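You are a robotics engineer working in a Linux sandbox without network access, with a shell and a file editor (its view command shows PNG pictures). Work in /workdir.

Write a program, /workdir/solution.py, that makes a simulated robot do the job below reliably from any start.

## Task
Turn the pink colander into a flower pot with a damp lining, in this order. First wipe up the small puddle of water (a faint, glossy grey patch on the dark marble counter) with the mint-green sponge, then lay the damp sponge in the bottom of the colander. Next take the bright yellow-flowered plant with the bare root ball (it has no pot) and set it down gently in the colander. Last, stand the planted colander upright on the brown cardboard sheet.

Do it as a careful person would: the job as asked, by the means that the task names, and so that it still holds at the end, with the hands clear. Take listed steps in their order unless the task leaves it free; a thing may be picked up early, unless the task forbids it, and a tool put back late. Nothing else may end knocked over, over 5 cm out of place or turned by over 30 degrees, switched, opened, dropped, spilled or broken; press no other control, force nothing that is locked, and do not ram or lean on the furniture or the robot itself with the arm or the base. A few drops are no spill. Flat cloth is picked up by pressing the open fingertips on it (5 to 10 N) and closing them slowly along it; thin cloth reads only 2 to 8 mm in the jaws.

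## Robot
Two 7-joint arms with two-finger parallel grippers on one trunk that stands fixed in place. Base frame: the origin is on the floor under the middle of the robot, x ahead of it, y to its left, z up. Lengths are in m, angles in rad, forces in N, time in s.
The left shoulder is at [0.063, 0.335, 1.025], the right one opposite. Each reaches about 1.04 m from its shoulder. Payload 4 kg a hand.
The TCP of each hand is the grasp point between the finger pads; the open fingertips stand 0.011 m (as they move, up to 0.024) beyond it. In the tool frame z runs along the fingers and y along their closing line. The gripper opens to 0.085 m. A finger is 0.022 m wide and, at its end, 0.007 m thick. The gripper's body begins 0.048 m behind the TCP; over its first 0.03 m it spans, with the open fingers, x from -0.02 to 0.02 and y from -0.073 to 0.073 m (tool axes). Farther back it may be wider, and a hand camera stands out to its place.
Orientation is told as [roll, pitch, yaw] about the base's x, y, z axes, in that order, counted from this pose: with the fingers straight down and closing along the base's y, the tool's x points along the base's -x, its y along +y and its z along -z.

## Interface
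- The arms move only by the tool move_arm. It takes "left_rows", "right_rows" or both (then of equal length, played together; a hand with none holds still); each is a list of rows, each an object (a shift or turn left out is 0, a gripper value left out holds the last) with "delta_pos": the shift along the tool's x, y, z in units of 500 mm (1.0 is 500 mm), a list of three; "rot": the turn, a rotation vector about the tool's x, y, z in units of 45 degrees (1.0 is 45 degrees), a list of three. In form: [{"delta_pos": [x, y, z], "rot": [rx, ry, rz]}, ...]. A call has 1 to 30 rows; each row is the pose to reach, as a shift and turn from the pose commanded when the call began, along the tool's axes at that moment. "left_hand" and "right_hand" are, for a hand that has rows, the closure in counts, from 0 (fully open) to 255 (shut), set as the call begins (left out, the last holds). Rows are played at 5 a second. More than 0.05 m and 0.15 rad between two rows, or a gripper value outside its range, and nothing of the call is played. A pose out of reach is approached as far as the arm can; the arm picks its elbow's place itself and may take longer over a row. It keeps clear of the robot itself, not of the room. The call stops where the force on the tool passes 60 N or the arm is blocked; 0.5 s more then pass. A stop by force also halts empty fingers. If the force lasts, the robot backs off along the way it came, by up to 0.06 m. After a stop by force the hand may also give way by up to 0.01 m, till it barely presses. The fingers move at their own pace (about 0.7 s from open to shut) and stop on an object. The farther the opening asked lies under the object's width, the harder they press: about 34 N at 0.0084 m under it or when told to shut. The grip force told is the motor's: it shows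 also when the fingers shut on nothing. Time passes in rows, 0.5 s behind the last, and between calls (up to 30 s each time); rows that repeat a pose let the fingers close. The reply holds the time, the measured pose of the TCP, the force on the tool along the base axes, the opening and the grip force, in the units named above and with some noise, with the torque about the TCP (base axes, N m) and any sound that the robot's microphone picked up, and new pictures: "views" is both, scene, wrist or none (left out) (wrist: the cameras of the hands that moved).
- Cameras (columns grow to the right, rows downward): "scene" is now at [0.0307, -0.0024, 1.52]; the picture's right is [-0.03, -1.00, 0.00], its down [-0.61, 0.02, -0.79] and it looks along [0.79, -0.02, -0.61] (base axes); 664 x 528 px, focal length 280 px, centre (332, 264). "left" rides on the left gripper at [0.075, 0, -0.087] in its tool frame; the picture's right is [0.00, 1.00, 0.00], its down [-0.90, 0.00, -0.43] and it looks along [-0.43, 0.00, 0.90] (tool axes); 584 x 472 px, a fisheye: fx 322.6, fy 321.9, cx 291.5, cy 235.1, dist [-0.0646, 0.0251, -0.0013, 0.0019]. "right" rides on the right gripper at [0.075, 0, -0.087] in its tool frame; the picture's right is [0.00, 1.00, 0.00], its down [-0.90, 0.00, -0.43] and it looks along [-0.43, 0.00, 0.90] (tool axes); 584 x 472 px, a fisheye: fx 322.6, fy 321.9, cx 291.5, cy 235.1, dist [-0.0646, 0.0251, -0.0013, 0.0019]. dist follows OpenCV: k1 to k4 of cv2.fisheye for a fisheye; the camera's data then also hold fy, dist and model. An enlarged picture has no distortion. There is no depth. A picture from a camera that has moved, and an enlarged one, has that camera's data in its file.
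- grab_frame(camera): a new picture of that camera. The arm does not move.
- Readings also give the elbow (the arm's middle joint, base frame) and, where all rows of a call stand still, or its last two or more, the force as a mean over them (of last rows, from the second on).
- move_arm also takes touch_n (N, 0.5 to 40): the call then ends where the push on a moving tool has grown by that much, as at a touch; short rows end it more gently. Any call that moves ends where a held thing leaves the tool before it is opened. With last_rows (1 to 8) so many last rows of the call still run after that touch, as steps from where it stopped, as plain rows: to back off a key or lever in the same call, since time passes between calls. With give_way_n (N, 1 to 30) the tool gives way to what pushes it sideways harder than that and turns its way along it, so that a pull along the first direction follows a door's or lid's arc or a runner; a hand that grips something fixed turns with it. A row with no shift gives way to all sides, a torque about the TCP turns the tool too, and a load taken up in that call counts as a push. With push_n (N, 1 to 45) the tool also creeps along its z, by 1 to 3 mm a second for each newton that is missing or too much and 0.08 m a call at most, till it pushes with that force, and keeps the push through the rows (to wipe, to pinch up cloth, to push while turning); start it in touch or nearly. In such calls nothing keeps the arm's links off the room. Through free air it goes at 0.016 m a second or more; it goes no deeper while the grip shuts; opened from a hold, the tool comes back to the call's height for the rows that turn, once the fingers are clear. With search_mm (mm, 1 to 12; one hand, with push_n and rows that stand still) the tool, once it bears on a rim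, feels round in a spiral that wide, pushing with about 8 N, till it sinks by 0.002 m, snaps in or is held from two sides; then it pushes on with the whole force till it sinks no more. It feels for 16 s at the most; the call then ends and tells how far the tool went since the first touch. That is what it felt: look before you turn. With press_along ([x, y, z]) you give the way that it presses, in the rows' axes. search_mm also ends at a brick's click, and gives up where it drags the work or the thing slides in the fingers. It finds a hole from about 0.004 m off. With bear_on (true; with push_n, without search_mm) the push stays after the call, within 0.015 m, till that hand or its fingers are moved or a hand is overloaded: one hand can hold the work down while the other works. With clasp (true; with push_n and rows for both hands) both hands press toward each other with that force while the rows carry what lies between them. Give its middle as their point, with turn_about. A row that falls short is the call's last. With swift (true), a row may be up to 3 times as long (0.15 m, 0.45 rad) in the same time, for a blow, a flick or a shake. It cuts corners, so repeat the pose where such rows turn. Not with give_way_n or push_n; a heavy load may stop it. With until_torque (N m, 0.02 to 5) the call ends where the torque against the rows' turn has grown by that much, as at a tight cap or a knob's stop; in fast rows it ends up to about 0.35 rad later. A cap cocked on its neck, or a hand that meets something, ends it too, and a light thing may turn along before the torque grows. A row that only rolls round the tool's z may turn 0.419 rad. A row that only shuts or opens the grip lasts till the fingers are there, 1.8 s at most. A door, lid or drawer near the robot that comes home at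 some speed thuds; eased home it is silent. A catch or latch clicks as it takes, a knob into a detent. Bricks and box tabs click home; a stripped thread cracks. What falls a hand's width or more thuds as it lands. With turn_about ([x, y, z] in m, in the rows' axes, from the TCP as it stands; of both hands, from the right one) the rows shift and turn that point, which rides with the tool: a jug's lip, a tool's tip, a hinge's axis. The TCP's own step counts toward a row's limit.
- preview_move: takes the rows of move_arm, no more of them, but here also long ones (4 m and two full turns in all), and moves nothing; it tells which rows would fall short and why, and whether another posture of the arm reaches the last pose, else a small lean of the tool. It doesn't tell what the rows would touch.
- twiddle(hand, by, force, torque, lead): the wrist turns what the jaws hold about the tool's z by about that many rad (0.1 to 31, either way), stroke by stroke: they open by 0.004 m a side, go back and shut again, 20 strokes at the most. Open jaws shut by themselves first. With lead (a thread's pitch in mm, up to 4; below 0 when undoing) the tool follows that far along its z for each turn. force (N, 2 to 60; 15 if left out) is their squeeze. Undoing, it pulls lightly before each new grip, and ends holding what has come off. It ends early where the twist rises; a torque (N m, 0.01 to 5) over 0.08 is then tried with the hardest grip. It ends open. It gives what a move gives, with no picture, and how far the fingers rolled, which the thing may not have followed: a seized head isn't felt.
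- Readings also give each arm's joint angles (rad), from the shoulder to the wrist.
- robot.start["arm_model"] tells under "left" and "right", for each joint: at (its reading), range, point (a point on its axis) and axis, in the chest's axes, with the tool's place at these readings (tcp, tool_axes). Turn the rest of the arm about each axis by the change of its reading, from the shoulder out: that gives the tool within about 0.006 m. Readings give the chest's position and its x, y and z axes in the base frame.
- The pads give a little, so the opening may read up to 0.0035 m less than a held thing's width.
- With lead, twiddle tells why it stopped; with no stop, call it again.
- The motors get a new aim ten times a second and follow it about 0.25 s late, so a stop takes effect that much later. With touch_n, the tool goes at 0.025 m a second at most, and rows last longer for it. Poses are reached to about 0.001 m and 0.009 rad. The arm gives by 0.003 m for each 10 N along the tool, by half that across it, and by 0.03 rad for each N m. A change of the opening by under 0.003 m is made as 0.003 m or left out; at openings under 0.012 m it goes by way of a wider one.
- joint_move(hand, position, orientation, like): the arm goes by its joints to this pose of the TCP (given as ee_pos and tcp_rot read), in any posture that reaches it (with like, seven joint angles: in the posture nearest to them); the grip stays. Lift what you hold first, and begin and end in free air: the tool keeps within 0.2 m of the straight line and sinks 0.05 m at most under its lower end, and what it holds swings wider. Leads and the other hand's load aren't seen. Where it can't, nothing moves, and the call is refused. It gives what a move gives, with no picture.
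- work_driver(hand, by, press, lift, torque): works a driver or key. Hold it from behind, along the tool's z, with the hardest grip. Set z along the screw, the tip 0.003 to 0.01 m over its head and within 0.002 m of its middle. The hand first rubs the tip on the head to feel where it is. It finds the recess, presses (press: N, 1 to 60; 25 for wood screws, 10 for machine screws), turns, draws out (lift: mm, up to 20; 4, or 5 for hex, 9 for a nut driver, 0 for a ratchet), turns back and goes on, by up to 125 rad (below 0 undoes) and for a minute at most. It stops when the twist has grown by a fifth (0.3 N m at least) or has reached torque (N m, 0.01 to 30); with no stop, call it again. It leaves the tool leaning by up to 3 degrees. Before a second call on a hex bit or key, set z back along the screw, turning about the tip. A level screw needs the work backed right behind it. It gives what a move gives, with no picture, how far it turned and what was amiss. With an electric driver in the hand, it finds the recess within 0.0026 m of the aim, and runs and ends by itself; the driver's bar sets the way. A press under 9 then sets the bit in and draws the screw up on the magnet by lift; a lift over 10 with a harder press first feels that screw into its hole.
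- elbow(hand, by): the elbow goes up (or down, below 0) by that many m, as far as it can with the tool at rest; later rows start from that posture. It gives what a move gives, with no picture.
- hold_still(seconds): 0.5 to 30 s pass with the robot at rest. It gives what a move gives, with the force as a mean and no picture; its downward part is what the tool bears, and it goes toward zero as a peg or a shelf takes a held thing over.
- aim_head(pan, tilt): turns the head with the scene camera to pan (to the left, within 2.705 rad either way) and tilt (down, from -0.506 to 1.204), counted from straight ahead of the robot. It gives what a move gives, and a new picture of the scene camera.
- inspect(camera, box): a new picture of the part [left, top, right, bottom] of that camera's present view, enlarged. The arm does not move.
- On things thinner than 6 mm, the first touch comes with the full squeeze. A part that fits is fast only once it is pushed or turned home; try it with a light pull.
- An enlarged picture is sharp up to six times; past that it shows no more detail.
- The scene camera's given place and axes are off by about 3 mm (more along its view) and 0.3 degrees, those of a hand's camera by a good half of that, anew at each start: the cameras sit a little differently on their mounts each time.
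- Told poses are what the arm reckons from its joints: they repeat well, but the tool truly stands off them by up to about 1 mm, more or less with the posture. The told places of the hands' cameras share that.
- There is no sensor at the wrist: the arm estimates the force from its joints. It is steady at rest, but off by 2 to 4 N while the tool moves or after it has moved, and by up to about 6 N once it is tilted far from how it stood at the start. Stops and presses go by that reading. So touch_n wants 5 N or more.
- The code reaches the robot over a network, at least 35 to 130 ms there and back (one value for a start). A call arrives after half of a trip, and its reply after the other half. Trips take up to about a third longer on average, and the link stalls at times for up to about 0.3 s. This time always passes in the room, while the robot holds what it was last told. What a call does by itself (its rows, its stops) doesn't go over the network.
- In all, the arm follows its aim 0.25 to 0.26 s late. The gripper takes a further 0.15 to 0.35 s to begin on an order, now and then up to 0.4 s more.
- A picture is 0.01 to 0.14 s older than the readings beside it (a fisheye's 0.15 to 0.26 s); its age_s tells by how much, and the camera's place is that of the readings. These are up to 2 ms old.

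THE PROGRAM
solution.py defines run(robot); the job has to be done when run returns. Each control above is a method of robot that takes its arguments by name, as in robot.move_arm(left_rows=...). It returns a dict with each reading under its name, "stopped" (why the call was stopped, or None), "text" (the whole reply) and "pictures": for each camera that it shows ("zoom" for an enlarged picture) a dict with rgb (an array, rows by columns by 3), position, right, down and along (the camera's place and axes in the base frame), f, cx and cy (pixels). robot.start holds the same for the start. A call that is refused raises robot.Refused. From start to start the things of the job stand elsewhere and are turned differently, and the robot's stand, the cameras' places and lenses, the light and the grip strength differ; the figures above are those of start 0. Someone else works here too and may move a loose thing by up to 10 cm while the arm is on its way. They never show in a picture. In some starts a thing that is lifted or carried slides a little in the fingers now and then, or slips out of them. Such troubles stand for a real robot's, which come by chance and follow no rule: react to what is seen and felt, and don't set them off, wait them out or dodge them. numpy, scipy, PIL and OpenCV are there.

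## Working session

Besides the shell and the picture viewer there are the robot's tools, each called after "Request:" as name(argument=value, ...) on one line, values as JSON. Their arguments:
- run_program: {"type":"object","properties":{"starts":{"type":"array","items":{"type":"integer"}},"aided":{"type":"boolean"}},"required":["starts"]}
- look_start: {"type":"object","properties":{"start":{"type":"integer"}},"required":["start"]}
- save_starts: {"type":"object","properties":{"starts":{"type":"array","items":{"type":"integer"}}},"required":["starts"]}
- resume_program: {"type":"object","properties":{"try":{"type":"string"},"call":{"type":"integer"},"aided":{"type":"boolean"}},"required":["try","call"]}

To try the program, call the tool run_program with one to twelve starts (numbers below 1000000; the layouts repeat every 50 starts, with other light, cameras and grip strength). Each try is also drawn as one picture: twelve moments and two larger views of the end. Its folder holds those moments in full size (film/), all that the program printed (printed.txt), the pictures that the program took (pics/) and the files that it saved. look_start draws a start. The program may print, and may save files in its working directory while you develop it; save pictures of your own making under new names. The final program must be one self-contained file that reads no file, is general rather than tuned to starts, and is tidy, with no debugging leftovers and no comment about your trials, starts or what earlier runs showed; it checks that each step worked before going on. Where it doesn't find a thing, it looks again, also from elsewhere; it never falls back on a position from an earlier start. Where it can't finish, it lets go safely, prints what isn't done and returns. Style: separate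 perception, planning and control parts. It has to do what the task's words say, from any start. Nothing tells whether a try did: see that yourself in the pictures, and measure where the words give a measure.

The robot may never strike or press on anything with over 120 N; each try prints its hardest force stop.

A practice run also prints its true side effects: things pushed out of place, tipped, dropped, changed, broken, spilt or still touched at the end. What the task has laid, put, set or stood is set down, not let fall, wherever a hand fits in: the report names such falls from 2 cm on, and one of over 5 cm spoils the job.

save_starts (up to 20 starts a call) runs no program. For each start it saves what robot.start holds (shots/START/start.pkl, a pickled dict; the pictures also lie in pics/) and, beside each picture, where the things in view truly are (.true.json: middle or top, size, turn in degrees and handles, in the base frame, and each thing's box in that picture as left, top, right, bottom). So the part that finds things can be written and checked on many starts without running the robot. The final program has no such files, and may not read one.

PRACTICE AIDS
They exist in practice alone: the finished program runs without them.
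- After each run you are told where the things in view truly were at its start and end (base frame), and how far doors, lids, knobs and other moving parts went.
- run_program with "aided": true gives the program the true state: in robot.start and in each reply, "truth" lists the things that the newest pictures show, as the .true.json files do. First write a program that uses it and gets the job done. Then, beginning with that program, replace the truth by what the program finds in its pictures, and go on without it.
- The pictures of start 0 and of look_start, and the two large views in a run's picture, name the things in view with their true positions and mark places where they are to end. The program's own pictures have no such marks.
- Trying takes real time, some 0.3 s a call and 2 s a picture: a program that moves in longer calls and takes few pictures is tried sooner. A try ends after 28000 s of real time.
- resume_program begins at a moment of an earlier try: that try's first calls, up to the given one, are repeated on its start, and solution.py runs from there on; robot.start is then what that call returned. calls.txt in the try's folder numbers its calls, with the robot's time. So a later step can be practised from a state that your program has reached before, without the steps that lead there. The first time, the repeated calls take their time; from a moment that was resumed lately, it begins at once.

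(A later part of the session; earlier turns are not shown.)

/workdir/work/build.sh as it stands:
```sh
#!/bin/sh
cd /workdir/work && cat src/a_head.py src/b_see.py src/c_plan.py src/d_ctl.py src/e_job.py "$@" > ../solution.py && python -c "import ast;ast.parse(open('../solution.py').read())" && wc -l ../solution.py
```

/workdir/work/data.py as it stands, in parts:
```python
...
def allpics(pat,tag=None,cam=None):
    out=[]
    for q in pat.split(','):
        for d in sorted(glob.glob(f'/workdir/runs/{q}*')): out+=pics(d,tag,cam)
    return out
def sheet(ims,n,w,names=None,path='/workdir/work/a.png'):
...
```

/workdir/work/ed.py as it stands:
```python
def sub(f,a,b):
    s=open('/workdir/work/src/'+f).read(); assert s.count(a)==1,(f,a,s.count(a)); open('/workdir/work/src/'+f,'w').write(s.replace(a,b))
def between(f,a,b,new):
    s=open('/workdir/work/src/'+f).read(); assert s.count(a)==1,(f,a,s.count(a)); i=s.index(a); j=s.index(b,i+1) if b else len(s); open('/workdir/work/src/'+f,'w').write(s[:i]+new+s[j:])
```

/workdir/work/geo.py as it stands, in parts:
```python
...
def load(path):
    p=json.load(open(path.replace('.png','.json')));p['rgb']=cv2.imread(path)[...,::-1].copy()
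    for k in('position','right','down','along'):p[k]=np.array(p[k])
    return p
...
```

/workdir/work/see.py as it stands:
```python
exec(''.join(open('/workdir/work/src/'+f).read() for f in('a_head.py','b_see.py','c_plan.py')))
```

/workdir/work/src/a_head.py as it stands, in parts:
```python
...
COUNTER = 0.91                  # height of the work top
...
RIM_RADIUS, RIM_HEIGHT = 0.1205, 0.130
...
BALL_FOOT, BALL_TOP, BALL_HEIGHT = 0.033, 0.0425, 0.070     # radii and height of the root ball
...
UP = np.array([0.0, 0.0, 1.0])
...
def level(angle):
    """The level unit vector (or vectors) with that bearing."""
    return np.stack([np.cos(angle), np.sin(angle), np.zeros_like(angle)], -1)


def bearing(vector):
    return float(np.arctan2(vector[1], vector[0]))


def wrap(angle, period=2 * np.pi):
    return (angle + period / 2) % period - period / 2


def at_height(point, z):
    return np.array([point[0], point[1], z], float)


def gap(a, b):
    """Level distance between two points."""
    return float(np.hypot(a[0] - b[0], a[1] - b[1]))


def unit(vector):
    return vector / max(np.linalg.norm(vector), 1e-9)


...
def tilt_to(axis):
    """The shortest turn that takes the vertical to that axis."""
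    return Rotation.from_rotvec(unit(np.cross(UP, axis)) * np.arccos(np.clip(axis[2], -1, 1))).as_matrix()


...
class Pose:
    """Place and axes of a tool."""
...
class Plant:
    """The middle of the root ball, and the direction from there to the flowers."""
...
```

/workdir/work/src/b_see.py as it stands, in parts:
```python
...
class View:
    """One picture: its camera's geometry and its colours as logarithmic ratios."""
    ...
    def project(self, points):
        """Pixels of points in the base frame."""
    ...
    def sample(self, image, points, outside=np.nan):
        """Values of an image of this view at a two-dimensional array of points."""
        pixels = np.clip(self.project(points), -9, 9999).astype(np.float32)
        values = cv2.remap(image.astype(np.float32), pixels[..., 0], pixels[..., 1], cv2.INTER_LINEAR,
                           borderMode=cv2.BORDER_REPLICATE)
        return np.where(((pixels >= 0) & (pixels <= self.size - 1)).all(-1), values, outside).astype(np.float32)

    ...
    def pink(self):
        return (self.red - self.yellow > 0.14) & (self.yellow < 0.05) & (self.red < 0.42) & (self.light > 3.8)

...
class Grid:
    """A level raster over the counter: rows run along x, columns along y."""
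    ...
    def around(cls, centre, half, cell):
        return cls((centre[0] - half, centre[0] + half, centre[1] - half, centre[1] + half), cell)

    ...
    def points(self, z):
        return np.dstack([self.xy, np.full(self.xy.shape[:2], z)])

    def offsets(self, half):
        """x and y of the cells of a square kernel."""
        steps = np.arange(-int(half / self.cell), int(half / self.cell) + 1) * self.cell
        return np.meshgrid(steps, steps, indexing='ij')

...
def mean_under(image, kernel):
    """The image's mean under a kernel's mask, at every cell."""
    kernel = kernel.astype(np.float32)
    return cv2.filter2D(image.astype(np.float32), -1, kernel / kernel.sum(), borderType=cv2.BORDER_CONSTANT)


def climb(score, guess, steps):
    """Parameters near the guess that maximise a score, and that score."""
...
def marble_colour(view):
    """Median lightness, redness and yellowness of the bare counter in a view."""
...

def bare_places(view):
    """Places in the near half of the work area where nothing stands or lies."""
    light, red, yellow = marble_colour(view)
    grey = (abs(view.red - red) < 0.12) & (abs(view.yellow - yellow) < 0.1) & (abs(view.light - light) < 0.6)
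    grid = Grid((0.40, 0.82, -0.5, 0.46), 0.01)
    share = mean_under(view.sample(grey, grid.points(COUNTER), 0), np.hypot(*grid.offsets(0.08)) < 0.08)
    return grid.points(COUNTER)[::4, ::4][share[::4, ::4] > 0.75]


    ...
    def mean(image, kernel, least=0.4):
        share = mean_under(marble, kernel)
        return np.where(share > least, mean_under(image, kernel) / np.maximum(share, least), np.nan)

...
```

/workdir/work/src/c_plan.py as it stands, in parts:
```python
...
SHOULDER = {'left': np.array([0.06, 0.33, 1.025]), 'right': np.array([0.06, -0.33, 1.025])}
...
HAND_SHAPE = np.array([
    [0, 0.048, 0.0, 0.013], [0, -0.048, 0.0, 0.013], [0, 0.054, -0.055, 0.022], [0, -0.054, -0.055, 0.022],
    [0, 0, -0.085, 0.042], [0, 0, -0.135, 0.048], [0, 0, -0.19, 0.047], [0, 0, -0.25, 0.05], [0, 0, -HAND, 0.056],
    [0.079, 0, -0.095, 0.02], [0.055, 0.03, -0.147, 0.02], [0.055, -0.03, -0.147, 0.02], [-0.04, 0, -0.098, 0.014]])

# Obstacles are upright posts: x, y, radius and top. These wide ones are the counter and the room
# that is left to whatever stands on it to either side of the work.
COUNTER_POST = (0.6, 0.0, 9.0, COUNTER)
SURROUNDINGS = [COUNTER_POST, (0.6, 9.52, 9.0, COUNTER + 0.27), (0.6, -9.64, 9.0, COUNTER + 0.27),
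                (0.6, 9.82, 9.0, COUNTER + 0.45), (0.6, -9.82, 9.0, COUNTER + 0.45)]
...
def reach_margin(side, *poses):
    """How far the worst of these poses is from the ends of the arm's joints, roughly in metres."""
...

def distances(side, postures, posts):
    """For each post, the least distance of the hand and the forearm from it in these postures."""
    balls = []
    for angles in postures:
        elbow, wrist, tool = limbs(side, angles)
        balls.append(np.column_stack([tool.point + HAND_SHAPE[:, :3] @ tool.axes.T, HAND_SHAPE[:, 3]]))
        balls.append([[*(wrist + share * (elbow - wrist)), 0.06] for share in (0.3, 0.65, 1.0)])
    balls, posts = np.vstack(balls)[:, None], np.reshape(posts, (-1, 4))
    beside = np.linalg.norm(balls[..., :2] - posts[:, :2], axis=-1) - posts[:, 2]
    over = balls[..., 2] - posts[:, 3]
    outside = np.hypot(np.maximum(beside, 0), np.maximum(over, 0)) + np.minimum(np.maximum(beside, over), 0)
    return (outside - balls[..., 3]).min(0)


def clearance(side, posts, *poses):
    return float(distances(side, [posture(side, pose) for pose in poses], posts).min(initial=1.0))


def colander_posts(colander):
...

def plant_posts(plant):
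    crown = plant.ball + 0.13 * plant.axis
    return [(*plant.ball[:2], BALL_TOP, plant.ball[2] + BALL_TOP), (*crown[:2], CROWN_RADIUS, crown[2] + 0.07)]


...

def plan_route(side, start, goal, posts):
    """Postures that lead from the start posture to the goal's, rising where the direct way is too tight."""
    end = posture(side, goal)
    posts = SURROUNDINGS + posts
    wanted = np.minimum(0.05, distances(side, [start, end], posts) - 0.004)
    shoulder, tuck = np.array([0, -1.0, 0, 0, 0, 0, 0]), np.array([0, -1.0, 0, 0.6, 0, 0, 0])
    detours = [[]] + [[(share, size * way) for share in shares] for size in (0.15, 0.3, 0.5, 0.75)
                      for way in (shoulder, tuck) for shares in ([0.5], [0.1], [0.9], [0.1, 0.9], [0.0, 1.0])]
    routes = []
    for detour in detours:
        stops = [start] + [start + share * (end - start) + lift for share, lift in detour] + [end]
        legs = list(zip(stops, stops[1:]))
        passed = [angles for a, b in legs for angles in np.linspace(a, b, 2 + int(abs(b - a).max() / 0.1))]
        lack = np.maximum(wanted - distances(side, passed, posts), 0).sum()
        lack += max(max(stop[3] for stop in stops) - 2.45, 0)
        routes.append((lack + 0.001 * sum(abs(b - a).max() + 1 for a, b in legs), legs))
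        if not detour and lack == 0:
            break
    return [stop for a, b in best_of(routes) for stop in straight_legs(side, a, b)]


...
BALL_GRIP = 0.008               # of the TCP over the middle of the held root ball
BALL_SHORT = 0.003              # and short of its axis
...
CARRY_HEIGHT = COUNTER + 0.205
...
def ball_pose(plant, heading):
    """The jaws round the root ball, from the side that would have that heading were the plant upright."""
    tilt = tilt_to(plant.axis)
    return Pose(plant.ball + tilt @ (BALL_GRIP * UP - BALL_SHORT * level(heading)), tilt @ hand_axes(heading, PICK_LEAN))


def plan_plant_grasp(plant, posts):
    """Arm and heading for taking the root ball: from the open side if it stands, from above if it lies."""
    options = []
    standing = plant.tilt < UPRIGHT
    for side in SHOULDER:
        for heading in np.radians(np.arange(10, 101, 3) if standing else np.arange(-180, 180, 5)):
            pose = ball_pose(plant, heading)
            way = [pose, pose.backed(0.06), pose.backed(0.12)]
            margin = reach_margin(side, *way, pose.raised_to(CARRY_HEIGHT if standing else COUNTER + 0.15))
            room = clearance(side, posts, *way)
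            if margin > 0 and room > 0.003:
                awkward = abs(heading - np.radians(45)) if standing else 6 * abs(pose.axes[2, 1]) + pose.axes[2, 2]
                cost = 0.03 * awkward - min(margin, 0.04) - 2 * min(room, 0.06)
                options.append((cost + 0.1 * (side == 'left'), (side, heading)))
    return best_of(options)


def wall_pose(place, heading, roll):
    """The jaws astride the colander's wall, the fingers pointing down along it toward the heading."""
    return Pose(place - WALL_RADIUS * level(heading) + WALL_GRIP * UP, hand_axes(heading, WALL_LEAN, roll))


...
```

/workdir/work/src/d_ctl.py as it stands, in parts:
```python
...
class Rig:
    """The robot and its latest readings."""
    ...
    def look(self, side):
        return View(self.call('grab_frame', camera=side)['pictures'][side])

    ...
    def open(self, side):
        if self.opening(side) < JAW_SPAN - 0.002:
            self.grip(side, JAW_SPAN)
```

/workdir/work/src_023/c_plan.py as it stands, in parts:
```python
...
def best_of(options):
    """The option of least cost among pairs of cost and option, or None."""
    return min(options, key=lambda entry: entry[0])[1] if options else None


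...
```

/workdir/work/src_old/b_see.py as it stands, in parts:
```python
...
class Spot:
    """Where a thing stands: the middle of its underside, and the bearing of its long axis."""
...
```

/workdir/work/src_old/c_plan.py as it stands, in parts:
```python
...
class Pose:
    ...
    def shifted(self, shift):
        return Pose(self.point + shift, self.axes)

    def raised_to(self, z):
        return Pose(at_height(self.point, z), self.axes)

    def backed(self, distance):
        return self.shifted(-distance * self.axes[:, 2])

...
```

```bash
cd /workdir/work; cat x5.py | head -30; cat > x6.py <<'EOF'

def _run(robot):
    rig = Rig(robot)
    rig.look('right')
EOF
./build.sh x6.py dev.py
```

```text
def _ax():
    t = SPY.truth['yellow kalanchoe']
    return at_height(np.array(t['centre']) + turn('z', np.radians(t['yaw'])) @ [0,-.015,0], COUNTER+.035), t['yaw'], t['tilt'], np.array(t['centre'])
def _run(robot):
    rig=Rig(robot);s='right'
    rig.look_round()
    home=_ax()[0];o=''
    def P(p,H,e):return Pose(ball_pose(Plant(p,UP),H).point,hand_axes(H,np.radians(90-e)))
    H0,H1=np.radians(35),np.radians(55)
    rig.travel(s,P(home,H0,16).backed(.12).shifted(.03*UP),[(.55,-.18,.14,1.05),(home[0],home[1],.08,1.15)])
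    for k in range(19):
        g=P(_ax()[0],H0,16);lo=g.shifted(-.01*UP)
        rig.move(s,lo.backed(.06),lo,g,step=.012)
        rig.grip(s,.070)
        g=P(home,H1,16)
        rig.move(s,rig.pose(s).shifted(.008*UP),g.shifted(.008*UP),g,step=.008)
        rig.grip(s,.085)
        a,y,t,c0=_ax();fw=(a-g.point)@level(H1)
        o+=f'r{(np.degrees(H1)-y)%360:.0f} fw{fw*1000:.0f}:'
        for e in (21,26):
            rig.move(s,P(home,H1,e),spin=.02)
            a2,y2,t,c=_ax();o+=f' {(c-c0)@level(H1)*1000:.0f}/t{t}'
        o+='; '
        rig.move(s,g,spin=.03)
        lo=g.shifted(-.01*UP)
        rig.move(s,lo,lo.backed(.07),step=.012)
        if _ax()[2]>12:break
    print(o)
1244 ../solution.py
```

Request:
resume_program(try="031_start12", call=67, aided=true)

```text
start 12: the program ran to its end; ended at 193 s after 26 calls; force stops 0; side effects: kalanchoe yellow was dropped, not set down; picture: runs/032_start12/film.png
truly, at the start (base frame, m): mint sponge middle [0.45, -0.37, 0.922]; colander middle [0.428, 0.026, 0.976], turned 77.0 degrees; yellow kalanchoe middle [0.507, 0.42, 1.023], turned -108.0 degrees; spray card top [0.805, 0.102, 0.913], turned 91.0 degrees
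truly, at the end (base frame, m): mint sponge middle [0.428, 0.026, 0.963]; colander middle [0.428, 0.026, 0.976], turned 77.0 degrees; yellow kalanchoe middle [0.355, -0.661, 0.965], turned -4.0 degrees; spray card top [0.805, 0.102, 0.913], turned 91.0 degrees; lid middle [0.411, -0.8, 1.087], turned 90.0 degrees; rain boot middle [0.18, -0.95, 1.096], turned -70.0 degrees; spray paint can middle [0.411, -0.8, 0.998], turned 90.0 degrees; leopard print shoe middle [0.46, -0.66, 0.931], turned 65.0 degrees; flower box middle [0.525, 0.696, 0.979], turned 90.0 degrees
the puddle was not found
END min[0.428, 0.026, 0.963] tNone col[0.428, 0.026, 0.976] t0 yel[0.355, -0.661, 0.965] t81
```

Request:
resume_program(try="031_start12", call=68, aided=true)

```text
start 12: the program ran to its end; ended at 135 s after 1 calls; force stops 0; side effects: kalanchoe yellow is still touched; picture: runs/033_start12/film.png
truly, at the start (base frame, m): mint sponge middle [0.45, -0.37, 0.922]; colander middle [0.428, 0.026, 0.976], turned 77.0 degrees; yellow kalanchoe middle [0.507, 0.42, 1.023], turned -108.0 degrees; spray card top [0.805, 0.102, 0.913], turned 91.0 degrees
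truly, at the end (base frame, m): mint sponge middle [0.428, 0.026, 0.963]; colander middle [0.428, 0.026, 0.976], turned 77.0 degrees; yellow kalanchoe middle [0.522, 0.429, 1.173], turned -109.0 degrees; spray card top [0.805, 0.102, 0.913], turned 91.0 degrees; nursery pot middle [0.464, 0.585, 0.958], turned 90.0 degrees; red holiday cactus middle [0.637, 0.587, 1.028], turned 90.0 degrees; nursery pot middle [0.586, 0.585, 0.958], turned 90.0 degrees; cream kalanchoe middle [0.451, 0.698, 1.032], turned 90.0 degrees; flower box middle [0.525, 0.696, 0.979], turned 90.0 degrees; pink holiday cactus middle [0.634, 0.695, 1.043], turned 90.0 degrees; nursery pot middle [0.464, 0.696, 0.958], turned 90.0 degrees; nursery pot middle [0.586, 0.696, 0.958], turned 90.0 degrees; kitchen scale middle [0.84, 0.48, 0.919], turned 90.0 degrees; plant mister middle [0.81, 0.66, 1.022], turned -110.0 degrees; orange mini rose middle [0.453, 0.818, 1.043], turned 90.0 degrees; nursery pot middle [0.464, 0.807, 0.958], turned 90.0 degrees
joint_move was refused: it found no way there; nothing moved
END min[0.428, 0.026, 0.963] tNone col[0.428, 0.026, 0.976] t0 yel[0.523, 0.429, 1.173] t19
```

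Request:
resume_program(try="031_start11", call=67, aided=true)

```text
start 11: the program ran to its end; ended at 132 s after 1 calls; force stops 0; side effects: kalanchoe yellow is still touched; picture: runs/034_start11/film.png
truly, at the start (base frame, m): mint sponge middle [0.45, -0.32, 0.922]; colander middle [0.419, 0.065, 0.976], turned 91.0 degrees; yellow kalanchoe middle [0.414, 0.423, 1.023], turned 68.0 degrees; spray card top [0.808, 0.089, 0.913], turned 1.0 degrees
truly, at the end (base frame, m): mint sponge middle [0.419, 0.067, 0.963]; colander middle [0.419, 0.065, 0.976], turned 91.0 degrees; yellow kalanchoe middle [0.415, 0.422, 1.185], turned 67.0 degrees; spray card top [0.808, 0.089, 0.913], turned 1.0 degrees; nursery pot middle [0.464, 0.635, 0.958], turned 90.0 degrees; red holiday cactus middle [0.637, 0.637, 1.028], turned 90.0 degrees; nursery pot middle [0.586, 0.635, 0.958], turned 90.0 degrees; cream kalanchoe middle [0.451, 0.748, 1.032], turned 90.0 degrees; nursery pot middle [0.464, 0.746, 0.958], turned 90.0 degrees; flower box middle [0.525, 0.746, 0.979], turned 90.0 degrees; pink holiday cactus middle [0.634, 0.745, 1.043], turned 90.0 degrees; nursery pot middle [0.586, 0.746, 0.958], turned 90.0 degrees; orange mini rose middle [0.453, 0.868, 1.043], turned 90.0 degrees; nursery pot middle [0.464, 0.857, 0.958], turned 90.0 degrees
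joint_move was refused: it found no way there; nothing moved
END min[0.419, 0.067, 0.963] tNone col[0.419, 0.065, 0.976] t0 yel[0.415, 0.423, 1.185] t0
```

Request:
resume_program(try="031_start11", call=68, aided=true)

```text
start 11: the program ran to its end; ended at 140 s after 1 calls; force stops 0; side effects: none; picture: runs/035_start11/film.png
truly, at the start (base frame, m): mint sponge middle [0.45, -0.32, 0.922]; colander middle [0.419, 0.065, 0.976], turned 91.0 degrees; yellow kalanchoe middle [0.414, 0.423, 1.023], turned 68.0 degrees; spray card top [0.808, 0.089, 0.913], turned 1.0 degrees
truly, at the end (base frame, m): mint sponge middle [0.419, 0.067, 0.963]; colander middle [0.419, 0.065, 0.976], turned 91.0 degrees; yellow kalanchoe middle [0.817, -0.281, 0.965], turned -77.0 degrees; spray card top [0.808, 0.089, 0.913], turned 1.0 degrees; flower stencil middle [0.65, -0.535, 0.91], its own corners [[0.725, -0.611, 0.91], [0.743, -0.482, 0.91], [0.575, -0.459, 0.91], [0.557, -0.588, 0.911]], 100% lying open; clay plant pot middle [0.872, -0.452, 0.969], turned 89.0 degrees; cream kalanchoe middle [0.451, 0.748, 1.032], turned 90.0 degrees; leopard print shoe middle [0.46, -0.61, 0.931], turned 65.0 degrees; nursery pot middle [0.464, 0.635, 0.958], turned 90.0 degrees; plant saucer middle [0.901, -0.277, 0.924], turned 90.0 degrees; nursery pot middle [0.464, 0.746, 0.958], turned 90.0 degrees; orange mini rose middle [0.453, 0.868, 1.043], turned 90.0 degrees; lid middle [0.41, -0.75, 1.087], turned 90.0 degrees; nursery pot middle [0.464, 0.857, 0.958], turned 90.0 degrees
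stopped (right hand): the held thing left the tool; the commanded pose is now the measured one
END min[0.419, 0.067, 0.963] tNone col[0.419, 0.065, 0.976] t0 yel[0.816, -0.281, 0.966] t71
```

```bash
cd /workdir/work; cat ../runs/033_start12/trace.txt | cut -c1-600; cat ../runs/034_start11/trace.txt | cut -c1-600;  grep REFUSED ../runs/027_start7/trace.txt | cut -c1-600; ./build.sh dev.py x6.py
```

```text
1 survey joint_move REFUSED it found no way there; nothing moved {'hand': 'right', 'position': [0.7438566557406845, 0.17099472928498957, 1.2836670573017184], 'orientation': [-0.6476952897140988, 1.3698097563705036, -3.1199199353626286], 'like': [0.6022706734209359, 0.5816041866209635, -0.006749999999999798, 1.1290203251673374, -1.2825, 0.07277365160914753, 1.1745]}
1 survey joint_move REFUSED it found no way there; nothing moved {'hand': 'right', 'position': [0.7039548866383072, 0.1983823617619927, 1.2783326380441533], 'orientation': [-0.7847983264084624, 1.3425578666141411, 3.00104783876217], 'like': [0.6847706734209358, 0.5456041866209634, -0.035249999999999795, 1.2077703251673375, -1.2135, -0.06372634839085248, 1.059]}
78 survey joint_move REFUSED it found no way there; nothing moved {'hand': 'right', 'position': [0.2682571215838102, -0.15951604785753823, 1.470018387564355], 'orientation': [1.566979012113488, 0.6066334299719274, -1.100630527834475], 'like': [-0.4796917306316257, -0.8962583253516146, 0.01710000000000008, 1.844508130066935, 1.9682999999999997, -1.097390539356341, -1.323]}
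1244 ../solution.py
```

Request:
resume_program(try="031_start12", call=67, aided=true)

```text
start 12: the program ran to its end; ended at 132 s after 1 calls; force stops 0; side effects: kalanchoe yellow is still touched; picture: runs/036_start12/film.png
truly, at the start (base frame, m): mint sponge middle [0.45, -0.37, 0.922]; colander middle [0.428, 0.026, 0.976], turned 77.0 degrees; yellow kalanchoe middle [0.507, 0.42, 1.023], turned -108.0 degrees; spray card top [0.805, 0.102, 0.913], turned 91.0 degrees
truly, at the end (base frame, m): mint sponge middle [0.428, 0.026, 0.963]; colander middle [0.428, 0.026, 0.976], turned 77.0 degrees; yellow kalanchoe middle [0.511, 0.421, 1.035], turned -108.0 degrees; spray card top [0.805, 0.102, 0.913], turned 91.0 degrees; nursery pot middle [0.464, 0.585, 0.958], turned 90.0 degrees; nursery pot middle [0.586, 0.585, 0.958], turned 90.0 degrees; red holiday cactus middle [0.637, 0.587, 1.028], turned 90.0 degrees; flower box middle [0.525, 0.696, 0.979], turned 90.0 degrees; nursery pot middle [0.464, 0.696, 0.958], turned 90.0 degrees; cream kalanchoe middle [0.451, 0.698, 1.032], turned 90.0 degrees; nursery pot middle [0.586, 0.696, 0.958], turned 90.0 degrees; pink holiday cactus middle [0.634, 0.695, 1.043], turned 90.0 degrees; kitchen scale middle [0.84, 0.48, 0.919], turned 90.0 degrees; nursery pot middle [0.464, 0.807, 0.958], turned 90.0 degrees; orange mini rose middle [0.453, 0.818, 1.043], turned 90.0 degrees; plant mister middle [0.81, 0.66, 1.022], turned -110.0 degrees
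END min[0.428, 0.026, 0.963] tNone col[0.428, 0.026, 0.976] t0 yel[0.511, 0.421, 1.035] t1
```

Request:
resume_program(try="031_start12", call=68, aided=true)

```text
start 12: the program ran to its end; ended at 135 s after 1 calls; force stops 0; side effects: kalanchoe yellow is still touched; picture: runs/037_start12/film.png
truly, at the start (base frame, m): mint sponge middle [0.45, -0.37, 0.922]; colander middle [0.428, 0.026, 0.976], turned 77.0 degrees; yellow kalanchoe middle [0.507, 0.42, 1.023], turned -108.0 degrees; spray card top [0.805, 0.102, 0.913], turned 91.0 degrees
truly, at the end (base frame, m): mint sponge middle [0.428, 0.026, 0.963]; colander middle [0.428, 0.026, 0.976], turned 77.0 degrees; yellow kalanchoe middle [0.522, 0.429, 1.173], turned -109.0 degrees; spray card top [0.805, 0.102, 0.913], turned 91.0 degrees; nursery pot middle [0.464, 0.585, 0.958], turned 90.0 degrees; red holiday cactus middle [0.637, 0.587, 1.028], turned 90.0 degrees; nursery pot middle [0.586, 0.585, 0.958], turned 90.0 degrees; cream kalanchoe middle [0.451, 0.698, 1.032], turned 90.0 degrees; flower box middle [0.525, 0.696, 0.979], turned 90.0 degrees; pink holiday cactus middle [0.634, 0.695, 1.043], turned 90.0 degrees; nursery pot middle [0.464, 0.696, 0.958], turned 90.0 degrees; nursery pot middle [0.586, 0.696, 0.958], turned 90.0 degrees; kitchen scale middle [0.84, 0.48, 0.919], turned 90.0 degrees; plant mister middle [0.81, 0.66, 1.022], turned -110.0 degrees; orange mini rose middle [0.453, 0.818, 1.043], turned 90.0 degrees; nursery pot middle [0.464, 0.807, 0.958], turned 90.0 degrees
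END min[0.428, 0.026, 0.963] tNone col[0.428, 0.026, 0.976] t0 yel[0.522, 0.429, 1.173] t19
```

Request:
resume_program(try="031_start11", call=67, aided=true)

```text
start 11: the program ran to its end; ended at 132 s after 1 calls; force stops 0; side effects: kalanchoe yellow is still touched; picture: runs/038_start11/film.png
truly, at the start (base frame, m): mint sponge middle [0.45, -0.32, 0.922]; colander middle [0.419, 0.065, 0.976], turned 91.0 degrees; yellow kalanchoe middle [0.414, 0.423, 1.023], turned 68.0 degrees; spray card top [0.808, 0.089, 0.913], turned 1.0 degrees
truly, at the end (base frame, m): mint sponge middle [0.419, 0.067, 0.963]; colander middle [0.419, 0.065, 0.976], turned 91.0 degrees; yellow kalanchoe middle [0.416, 0.424, 1.188], turned 67.0 degrees; spray card top [0.808, 0.089, 0.913], turned 1.0 degrees; nursery pot middle [0.464, 0.635, 0.958], turned 90.0 degrees; red holiday cactus middle [0.637, 0.637, 1.028], turned 90.0 degrees; nursery pot middle [0.586, 0.635, 0.958], turned 90.0 degrees; cream kalanchoe middle [0.451, 0.748, 1.032], turned 90.0 degrees; nursery pot middle [0.464, 0.746, 0.958], turned 90.0 degrees; flower box middle [0.525, 0.746, 0.979], turned 90.0 degrees; pink holiday cactus middle [0.634, 0.745, 1.043], turned 90.0 degrees; nursery pot middle [0.586, 0.746, 0.958], turned 90.0 degrees; orange mini rose middle [0.453, 0.868, 1.043], turned 90.0 degrees; nursery pot middle [0.464, 0.857, 0.958], turned 90.0 degrees
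END min[0.419, 0.067, 0.963] tNone col[0.419, 0.065, 0.976] t0 yel[0.416, 0.424, 1.188] t1
```

Request:
resume_program(try="031_start11", call=68, aided=true)

```text
start 11: the program ran to its end; ended at 137 s after 1 calls; force stops 0; side effects: kalanchoe yellow is still touched; picture: runs/039_start11/film.png
truly, at the start (base frame, m): mint sponge middle [0.45, -0.32, 0.922]; colander middle [0.419, 0.065, 0.976], turned 91.0 degrees; yellow kalanchoe middle [0.414, 0.423, 1.023], turned 68.0 degrees; spray card top [0.808, 0.089, 0.913], turned 1.0 degrees
truly, at the end (base frame, m): mint sponge middle [0.419, 0.067, 0.963]; colander middle [0.419, 0.065, 0.976], turned 91.0 degrees; yellow kalanchoe middle [0.413, 0.081, 1.186], turned 82.0 degrees; spray card top [0.808, 0.089, 0.913], turned 1.0 degrees; cream kalanchoe middle [0.451, 0.748, 1.032], turned 90.0 degrees; nursery pot middle [0.464, 0.635, 0.958], turned 90.0 degrees; nursery pot middle [0.464, 0.746, 0.958], turned 90.0 degrees; orange mini rose middle [0.453, 0.868, 1.043], turned 90.0 degrees; scrap cardboard sheet middle [0.808, 0.089, 0.912], turned 1.0 degrees; nursery pot middle [0.464, 0.857, 0.958], turned 90.0 degrees; flower box middle [0.525, 0.746, 0.979], turned 90.0 degrees
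END min[0.419, 0.067, 0.963] tNone col[0.419, 0.065, 0.976] t0 yel[0.413, 0.081, 1.186] t0
```

```bash
cd /workdir/work; python - <<'EOF'
from data import *
P=allpics('036,037,038,039')
sheet([p['rgb'] for p in P],2,584,[p['run'] for p in P])
for p in P: print(p['run'],p['state']['right_grip_width'])
EOF
```

```text
Traceback (most recent call last):
  File "<stdin>", line 4, in <module>
KeyError: 'right_grip_width'
```

View /workdir/work/a.png

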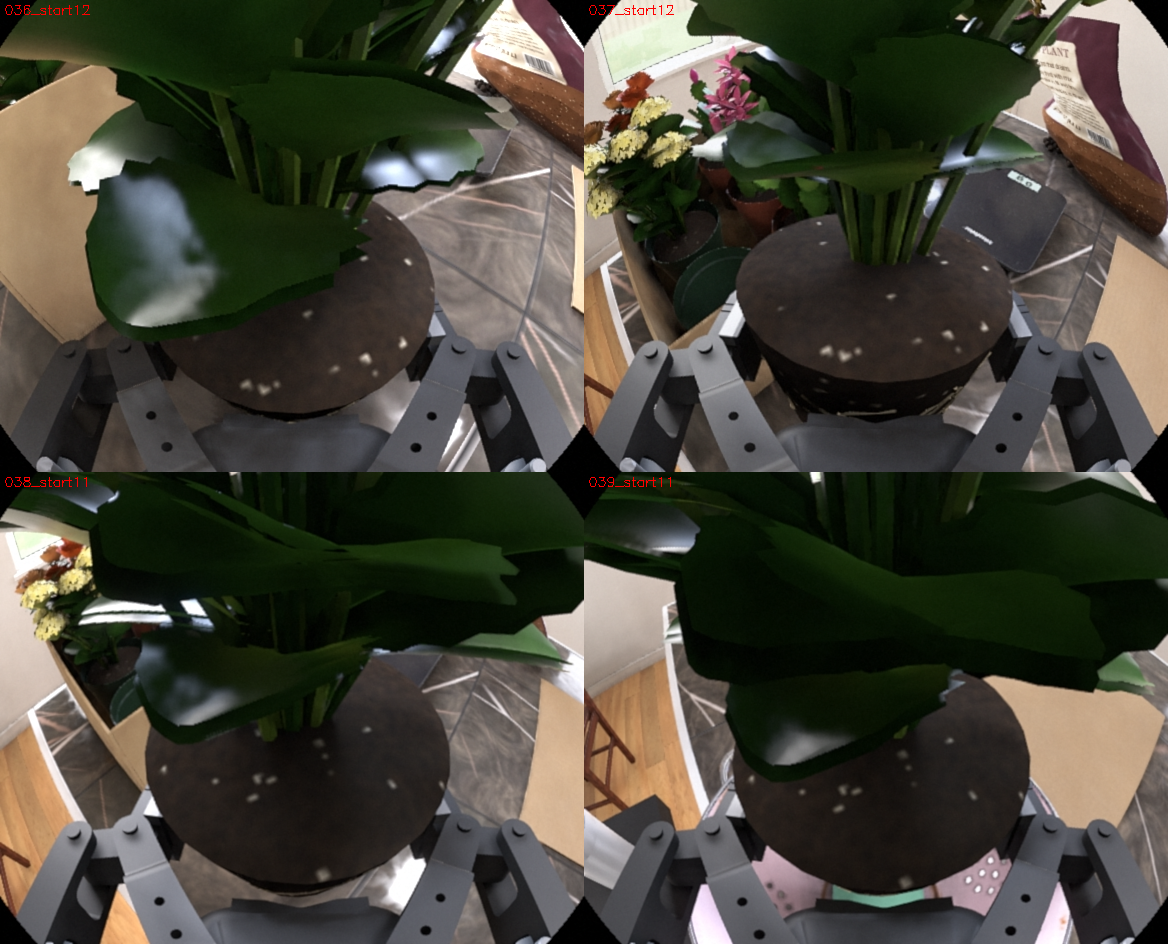

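```bash
cd /workdir/work; cp -r src src_031; cat > /tmp/slide.py <<'EOF'
def ball_slide(before, after, plant, grasp):
    """Shift and turn of the held plant between two pictures of the hand's camera, and how well they match.

    The plant and the grasp are as they were in the first picture. The pale specks on the soil are matched.
    """
    grid = Grid.around((0, 0), BALL_TOP, 0.0015)
    face = plant.ball + grid.points(BALL_HEIGHT / 2) @ tilt_to(plant.axis).T
    soil = cv2.erode((cv2.GaussianBlur(before.red, (0, 0), 3) > 0).astype(np.uint8), np.ones((11, 11)))
    face = face[(np.linalg.norm(grid.xy, axis=-1) < BALL_TOP - 0.005) & (before.sample(soil, face, 0) > 0.5)]
    old, new = (cv2.GaussianBlur(np.clip(view.light - cv2.morphologyEx(view.light, cv2.MORPH_OPEN, np.ones((15, 15))), 0, 1), (0, 0), 2.5) for view in (before, after))
    pattern = before.sample(old, face[None], 0)[0]
    pattern = unit(pattern - pattern.mean())

    def fit(angle, shifts):
        turned = grasp.point + Rotation.from_rotvec(angle * grasp.axes[:, 1]).apply(face - grasp.point)
        seen = before.sample(new, turned + (np.reshape(shifts, (-1, 2)) @ grasp.axes[:, ::2].T)[:, None], 0)
        seen -= seen.mean(1, keepdims=True)
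        return seen @ pattern / (np.linalg.norm(seen, axis=1) + 1e-9)

    shifts = Grid.around((0, 0), 0.016, 0.002).xy.reshape(-1, 2)
    scores = {angle: fit(angle, shifts) for angle in np.radians(np.arange(-42, 19, 3))}
    angle = max(scores, key=lambda key: scores[key].max())
    slide, score = climb(lambda v: fit(v[2], v[:2])[0], np.append(shifts[scores[angle].argmax()], angle), [0.001, 0.001, 0.03])
    return slide, score, len(face), fit(0, [0, 0])[0]
EOF
python - <<'EOF'
import time
from data import *
exec(open('see.py').read()); exec(open('/tmp/slide.py').read())
P=allpics('036,037,038,039')
def G(p):
    v=View(p)
    cam=np.array([[0,1,0],[-.9,0,-.43],[-.43,0,.9]]);u,_,vt=np.linalg.svd(v.axes.T@cam);A=u@vt
    g=Pose(v.origin-A@[.075,0,-.087],A);h=bearing(A[:,2])
    return v,Plant(g.point-BALL_GRIP*UP+BALL_SHORT*level(h),UP),g
for a,b in((0,1),(2,3)):
    v,pl,g=G(P[a]);t=time.time()
    s,sc,n,z=ball_slide(v,View(P[b]),pl,g);print(s[:2]*1e3,np.degrees(s[2]),sc,n,z,time.time()-t)
EOF
```

```text
[-6.51229052 -2.29209784] -19.884097666687 0.7900037169456482 643 -0.0194676 0.4607105255126953
[-5.24770699 -0.52435441] -2.4763930363625035 0.9274315237998962 1129 0.08596129 0.7788059711456299
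```

```bash
cd /workdir/work; python - <<'EOF'
from ed import *
sub('b_see.py','''def bare_places(view):
    """Places in the near half of the work area where nothing stands or lies."""
    light, red, yellow = marble_colour(view)
    grey = (abs(view.red - red) < 0.12) & (abs(view.yellow - yellow) < 0.1) & (abs(view.light - light) < 0.6)
    grid = Grid((0.40, 0.82, -0.5, 0.46), 0.01)
    share = mean_under(view.sample(grey, grid.points(COUNTER), 0), np.hypot(*grid.offsets(0.08)) < 0.08)
    return grid.points(COUNTER)[::4, ::4][share[::4, ::4] > 0.75]
''','''def ball_slid(before, after, plant, grasp):
    """Whether the held plant has moved in the jaws between two pictures of that hand's camera.

    Plant and grasp are as they were in the first picture. The pale specks on the soil are matched.
    """
    grid = Grid.around((0, 0), BALL_TOP, 0.0015)
    face = plant.ball + grid.points(BALL_HEIGHT / 2) @ tilt_to(plant.axis).T
    soil = cv2.erode((cv2.GaussianBlur(before.red, (0, 0), 3) > 0).astype(np.uint8), np.ones((11, 11)))
    face = face[(np.linalg.norm(grid.xy, axis=-1) < BALL_TOP - 0.005) & (before.sample(soil, face, 0) > 0.5)]
    if len(face) < 50:
        return False
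    old, new = (cv2.GaussianBlur(np.minimum(cv2.morphologyEx(view.light, cv2.MORPH_TOPHAT, np.ones((15, 15))), 1), (0, 0), 2.5)
                for view in (before, after))
    pattern = before.sample(old, face[None], 0)[0]

    def match(slide):
        turned = grasp.point + Rotation.from_rotvec(slide[2] * grasp.axes[:, 1]).apply(face - grasp.point)
        seen = before.sample(new, turned[None] + grasp.axes[:, ::2] @ slide[:2], 0)[0]
        return unit(seen - seen.mean()) @ unit(pattern - pattern.mean())

    slide, score = climb(match, np.zeros(3), [0.001, 0.001, 0.02])
    print('slide', (slide * [1e3, 1e3, 57.3]).round(1), round(score, 2), len(face), file=SPY.trace) #DEV
    return score < 0.6 or np.hypot(*slide[:2]) > 0.0025 or abs(slide[2]) > np.radians(2.5)


def bare_places(view):
    """Places on the counter or the cardboard where nothing stands or lies."""
    light, red, yellow = marble_colour(view)
    plain = (abs(view.red - red) < 0.14) & (abs(view.yellow - yellow - 0.08) < 0.18) & (view.light > light - 0.6)
    grid = Grid((0.36, 0.86, -0.5, 0.52), 0.01)
    share = mean_under(view.sample(plain & ~view.pink(), grid.points(COUNTER), 0), np.hypot(*grid.offsets(0.07)) < 0.07)
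    return grid.points(COUNTER)[::3, ::3][share[::3, ::3] > 0.92]
''')
EOF
cat > t4.py <<'EOF'
from data import *
from geo import load
exec(open('see.py').read())
import pickle
ims=[];N=[]
for s in (0,3,7,11,12,16,21,25,28):
    p=pickle.load(open(f'/workdir/shots/{s}/start.pkl','rb'))['pictures']['scene']
    v=View(p);im=np.array(p['rgb']).copy()
    for q in v.project(bare_places(v)): cv2.circle(im,tuple(int(x) for x in q),1,(255,0,0),-1)
    ims.append(im[130:430,80:584]);N.append(s)
sheet(ims,3,504,N)
EOF
ls ../shots | tr '\n' ' '; python t4.py
```

```text
0 1 10 11 12 13 14 15 16 17 18 19 2 20 21 22 23 24 25 26 27 28 29 3 4 5 6 7 8 9 
```

View /workdir/work/a.png

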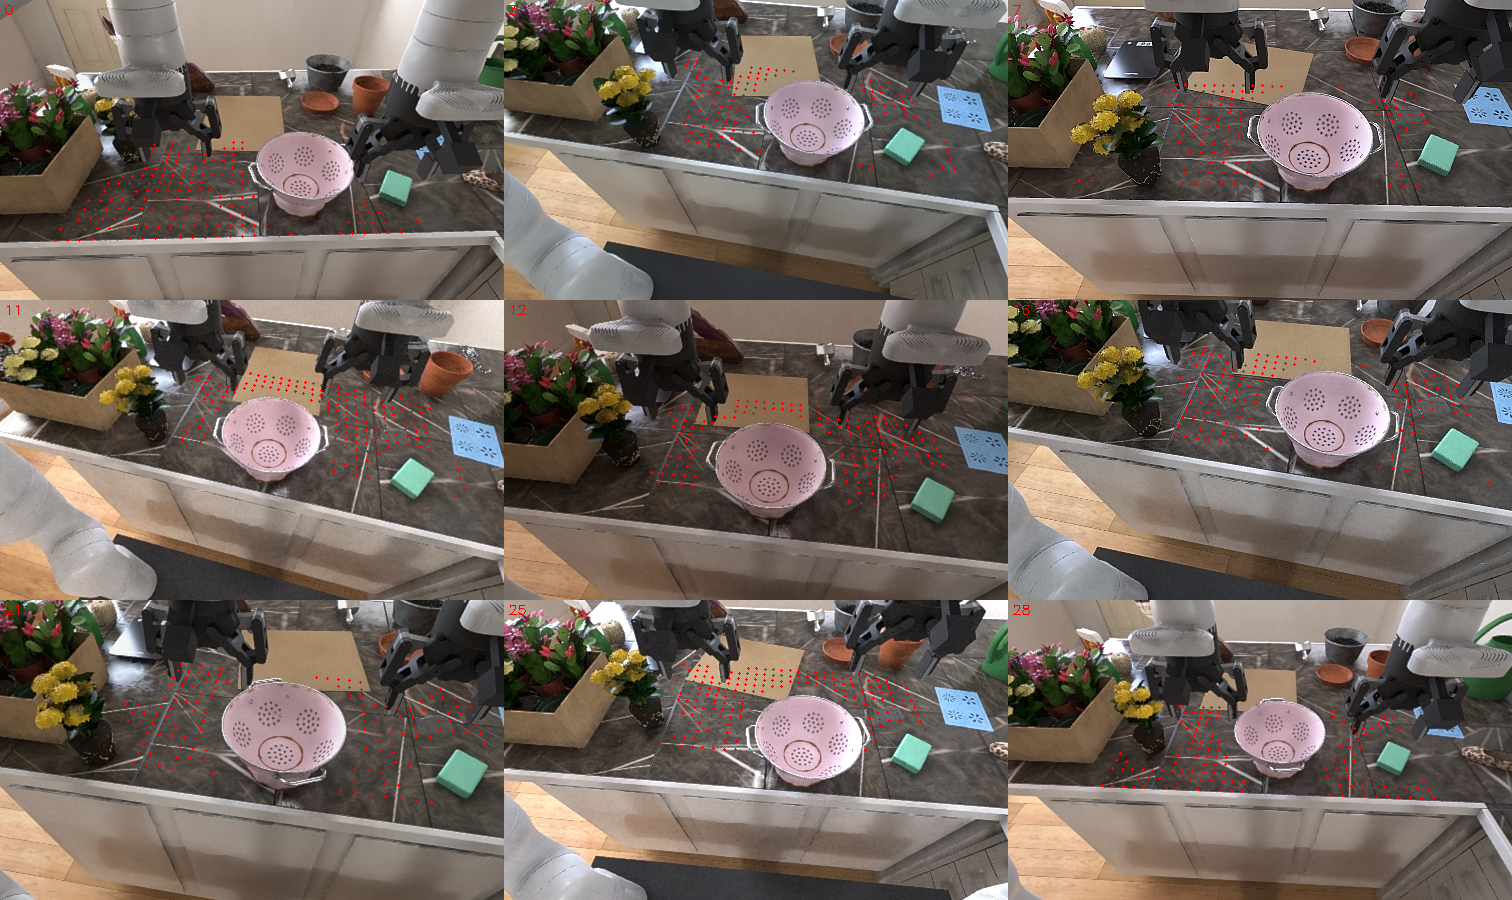

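```bash
cd /workdir/work; python - <<'EOF'
from ed import *
sub('b_see.py','''    grid = Grid((0.36, 0.86, -0.5, 0.52), 0.01)''','''    grid = Grid((0.38, 0.88, -0.5, 0.52), 0.01)''')
sub('c_plan.py','''[0.055, -0.03, -0.147, 0.02], [-0.04, 0, -0.098, 0.014]])
''','''[0.055, -0.03, -0.147, 0.02], [-0.04, 0, -0.098, 0.014]])
HAND_WITH_PLANT = np.vstack([HAND_SHAPE, [-0.007, 0, 0.005, 0.055], [0.117, 0, -0.04, 0.09]])
''')
sub('c_plan.py','''# Obstacles are upright posts: x, y, radius and top. These wide ones are the counter and the room
# that is left to whatever stands on it to either side of the work.
COUNTER_POST = (0.6, 0.0, 9.0, COUNTER)
SURROUNDINGS = [COUNTER_POST, (0.6, 9.52''','''# Obstacles are upright posts: x, y, radius and top. These are the robot's trunk, the counter, and
# the room that is left to whatever stands on it to either side of the work.
SURROUNDINGS = [(-0.02, 0.0, 0.13, 1.62), (0.6, 0.0, 9.0, COUNTER),
                (0.6, 9.52''')
sub('c_plan.py','def distances(side, postures, posts):','def distances(side, postures, posts, shape=HAND_SHAPE):')
sub('c_plan.py','tool.point + HAND_SHAPE[:, :3] @ tool.axes.T, HAND_SHAPE[:, 3]]','tool.point + shape[:, :3] @ tool.axes.T, shape[:, 3]]')
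sub('c_plan.py','def plan_route(side, start, goal, posts):','def plan_route(side, start, goal, posts, shape):')
sub('c_plan.py','distances(side, [start, end], posts)','distances(side, [start, end], posts, shape)')
sub('c_plan.py','distances(side, passed, posts)','distances(side, passed, posts, shape)')
sub('c_plan.py','''def plant_posts(plant):''','''def wall_posts(colander):
    """The colander as a hollow thing, for a hand that reaches into it."""
    ring = colander.place + (RIM_RADIUS - 0.004) * level(np.linspace(0, 2 * np.pi, 36, endpoint=False))
    return [(x, y, 0.005, floor + RIM_HEIGHT) for x, y, floor in ring]


def plant_posts(plant):''')
between('c_plan.py','def plan_plant_grasp','def wall_pose','''def ball_way(plant, heading):
    """The hand's way to the root ball. It comes in low, where the ball is narrow, and then rises."""
    grasp = ball_pose(plant, heading)
    low = grasp.shifted(-0.012 * plant.axis)
    return [grasp.backed(0.12).shifted(0.03 * UP), low.backed(0.065),
            low.shifted(-0.04 * tilt_to(plant.axis) @ level(heading)), low, grasp]


def ball_options(side, plant, posts, headings):
    """Cost and heading of each way in which that arm can get its jaws round the root ball."""
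    for heading in np.radians(headings):
        way = ball_way(plant, heading)
        margin = reach_margin(side, way[0], way[3], way[4].raised_to(CARRY_HEIGHT))
        room = clearance(side, posts, way[0], way[1], way[3]) if margin > 0 else 0.0
        if room > 0.002:
            yield -min(margin, 0.04) - 2 * min(room, 0.06), heading


def plan_standing_grasp(plant, posts):
    """The heading for the right hand, which does the planting, to take a standing plant from the side."""
    return best_of([(cost + 0.03 * abs(heading - np.radians(45)), heading)
                    for cost, heading in ball_options('right', plant, posts, np.arange(-20, 101, 3))])


def plan_fallen_grasps(plant, posts):
    """Arm and heading for taking a fallen plant from above, the best for each arm that can."""
    fallen = np.degrees(bearing(plant.axis))
    plans = []
    for side in SHOULDER:
        plans.append(best_of([(cost + 0.2 * abs(wrap(heading - bearing(plant.axis))), (side, heading))
                              for cost, heading in ball_options(side, plant, posts, fallen + np.arange(-30, 31, 5))]))
    return [plan for plan in plans[::-1] if plan]


def plan_standing_place(side, places, colander):
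    """The plant as that arm can stand it on a bare place, for the right hand to take it; and the heading."""
    posts = colander_posts(colander)
    handy = colander.place + [0.08, 0.36, 0]
    for place in sorted(places, key=lambda place: gap(place, handy)):
        plant = Plant(place + BALL_HEIGHT / 2 * UP, UP)
        if gap(place, colander.place) > 0.24:
            heading = best_of(list(ball_options(side, plant, posts, np.arange(-80, 81, 8))))
            if heading is not None and plan_standing_grasp(plant, posts) is not None:
                return plant, heading
    return None


''')
EOF
cat > t5.py <<'EOF'
from data import *
exec(open('see.py').read())
import pickle,time
for s in range(30):
    p=pickle.load(open(f'/workdir/shots/{s}/start.pkl','rb'))['pictures']['scene']
    T={t['name']:t for t in json.load(open(glob.glob(f'/workdir/shots/{s}/**/*scene.true.json',recursive=True)[0]))}
    v=View(p);B=bare_places(v)
    c=Spot(at_height(T['colander']['centre'],COUNTER),np.radians(T['colander']['yaw']))
    o=[s,c.place[:2],len(B)]
    for side in SHOULDER:
        t=time.time();r=plan_standing_place(side,B,c)
        if r:
            h=plan_standing_grasp(r[0],colander_posts(c));w=ball_way(r[0],h);w0=ball_way(*r)
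            o+=[side,r[0].ball[:2].round(2),round(np.degrees(r[1])),round(clearance(side,colander_posts(c),*w0),3),round(np.degrees(h)),round(clearance('right',colander_posts(c),*w),3),round(reach_margin('right',*w),3)]
        else:o+=[side,None]
        o+=[f'{time.time()-t:.1f}s']
    print(*o)
EOF
python t5.py
```

```text
Traceback (most recent call last):
  File "/workdir/work/t5.py", line 6, in <module>
    T={t['name']:t for t in json.load(open(glob.glob(f'/workdir/shots/{s}/**/*scene.true.json',recursive=True)[0]))}
       ~^^^^^^^^
TypeError: string indices must be integers, not 'str'
```

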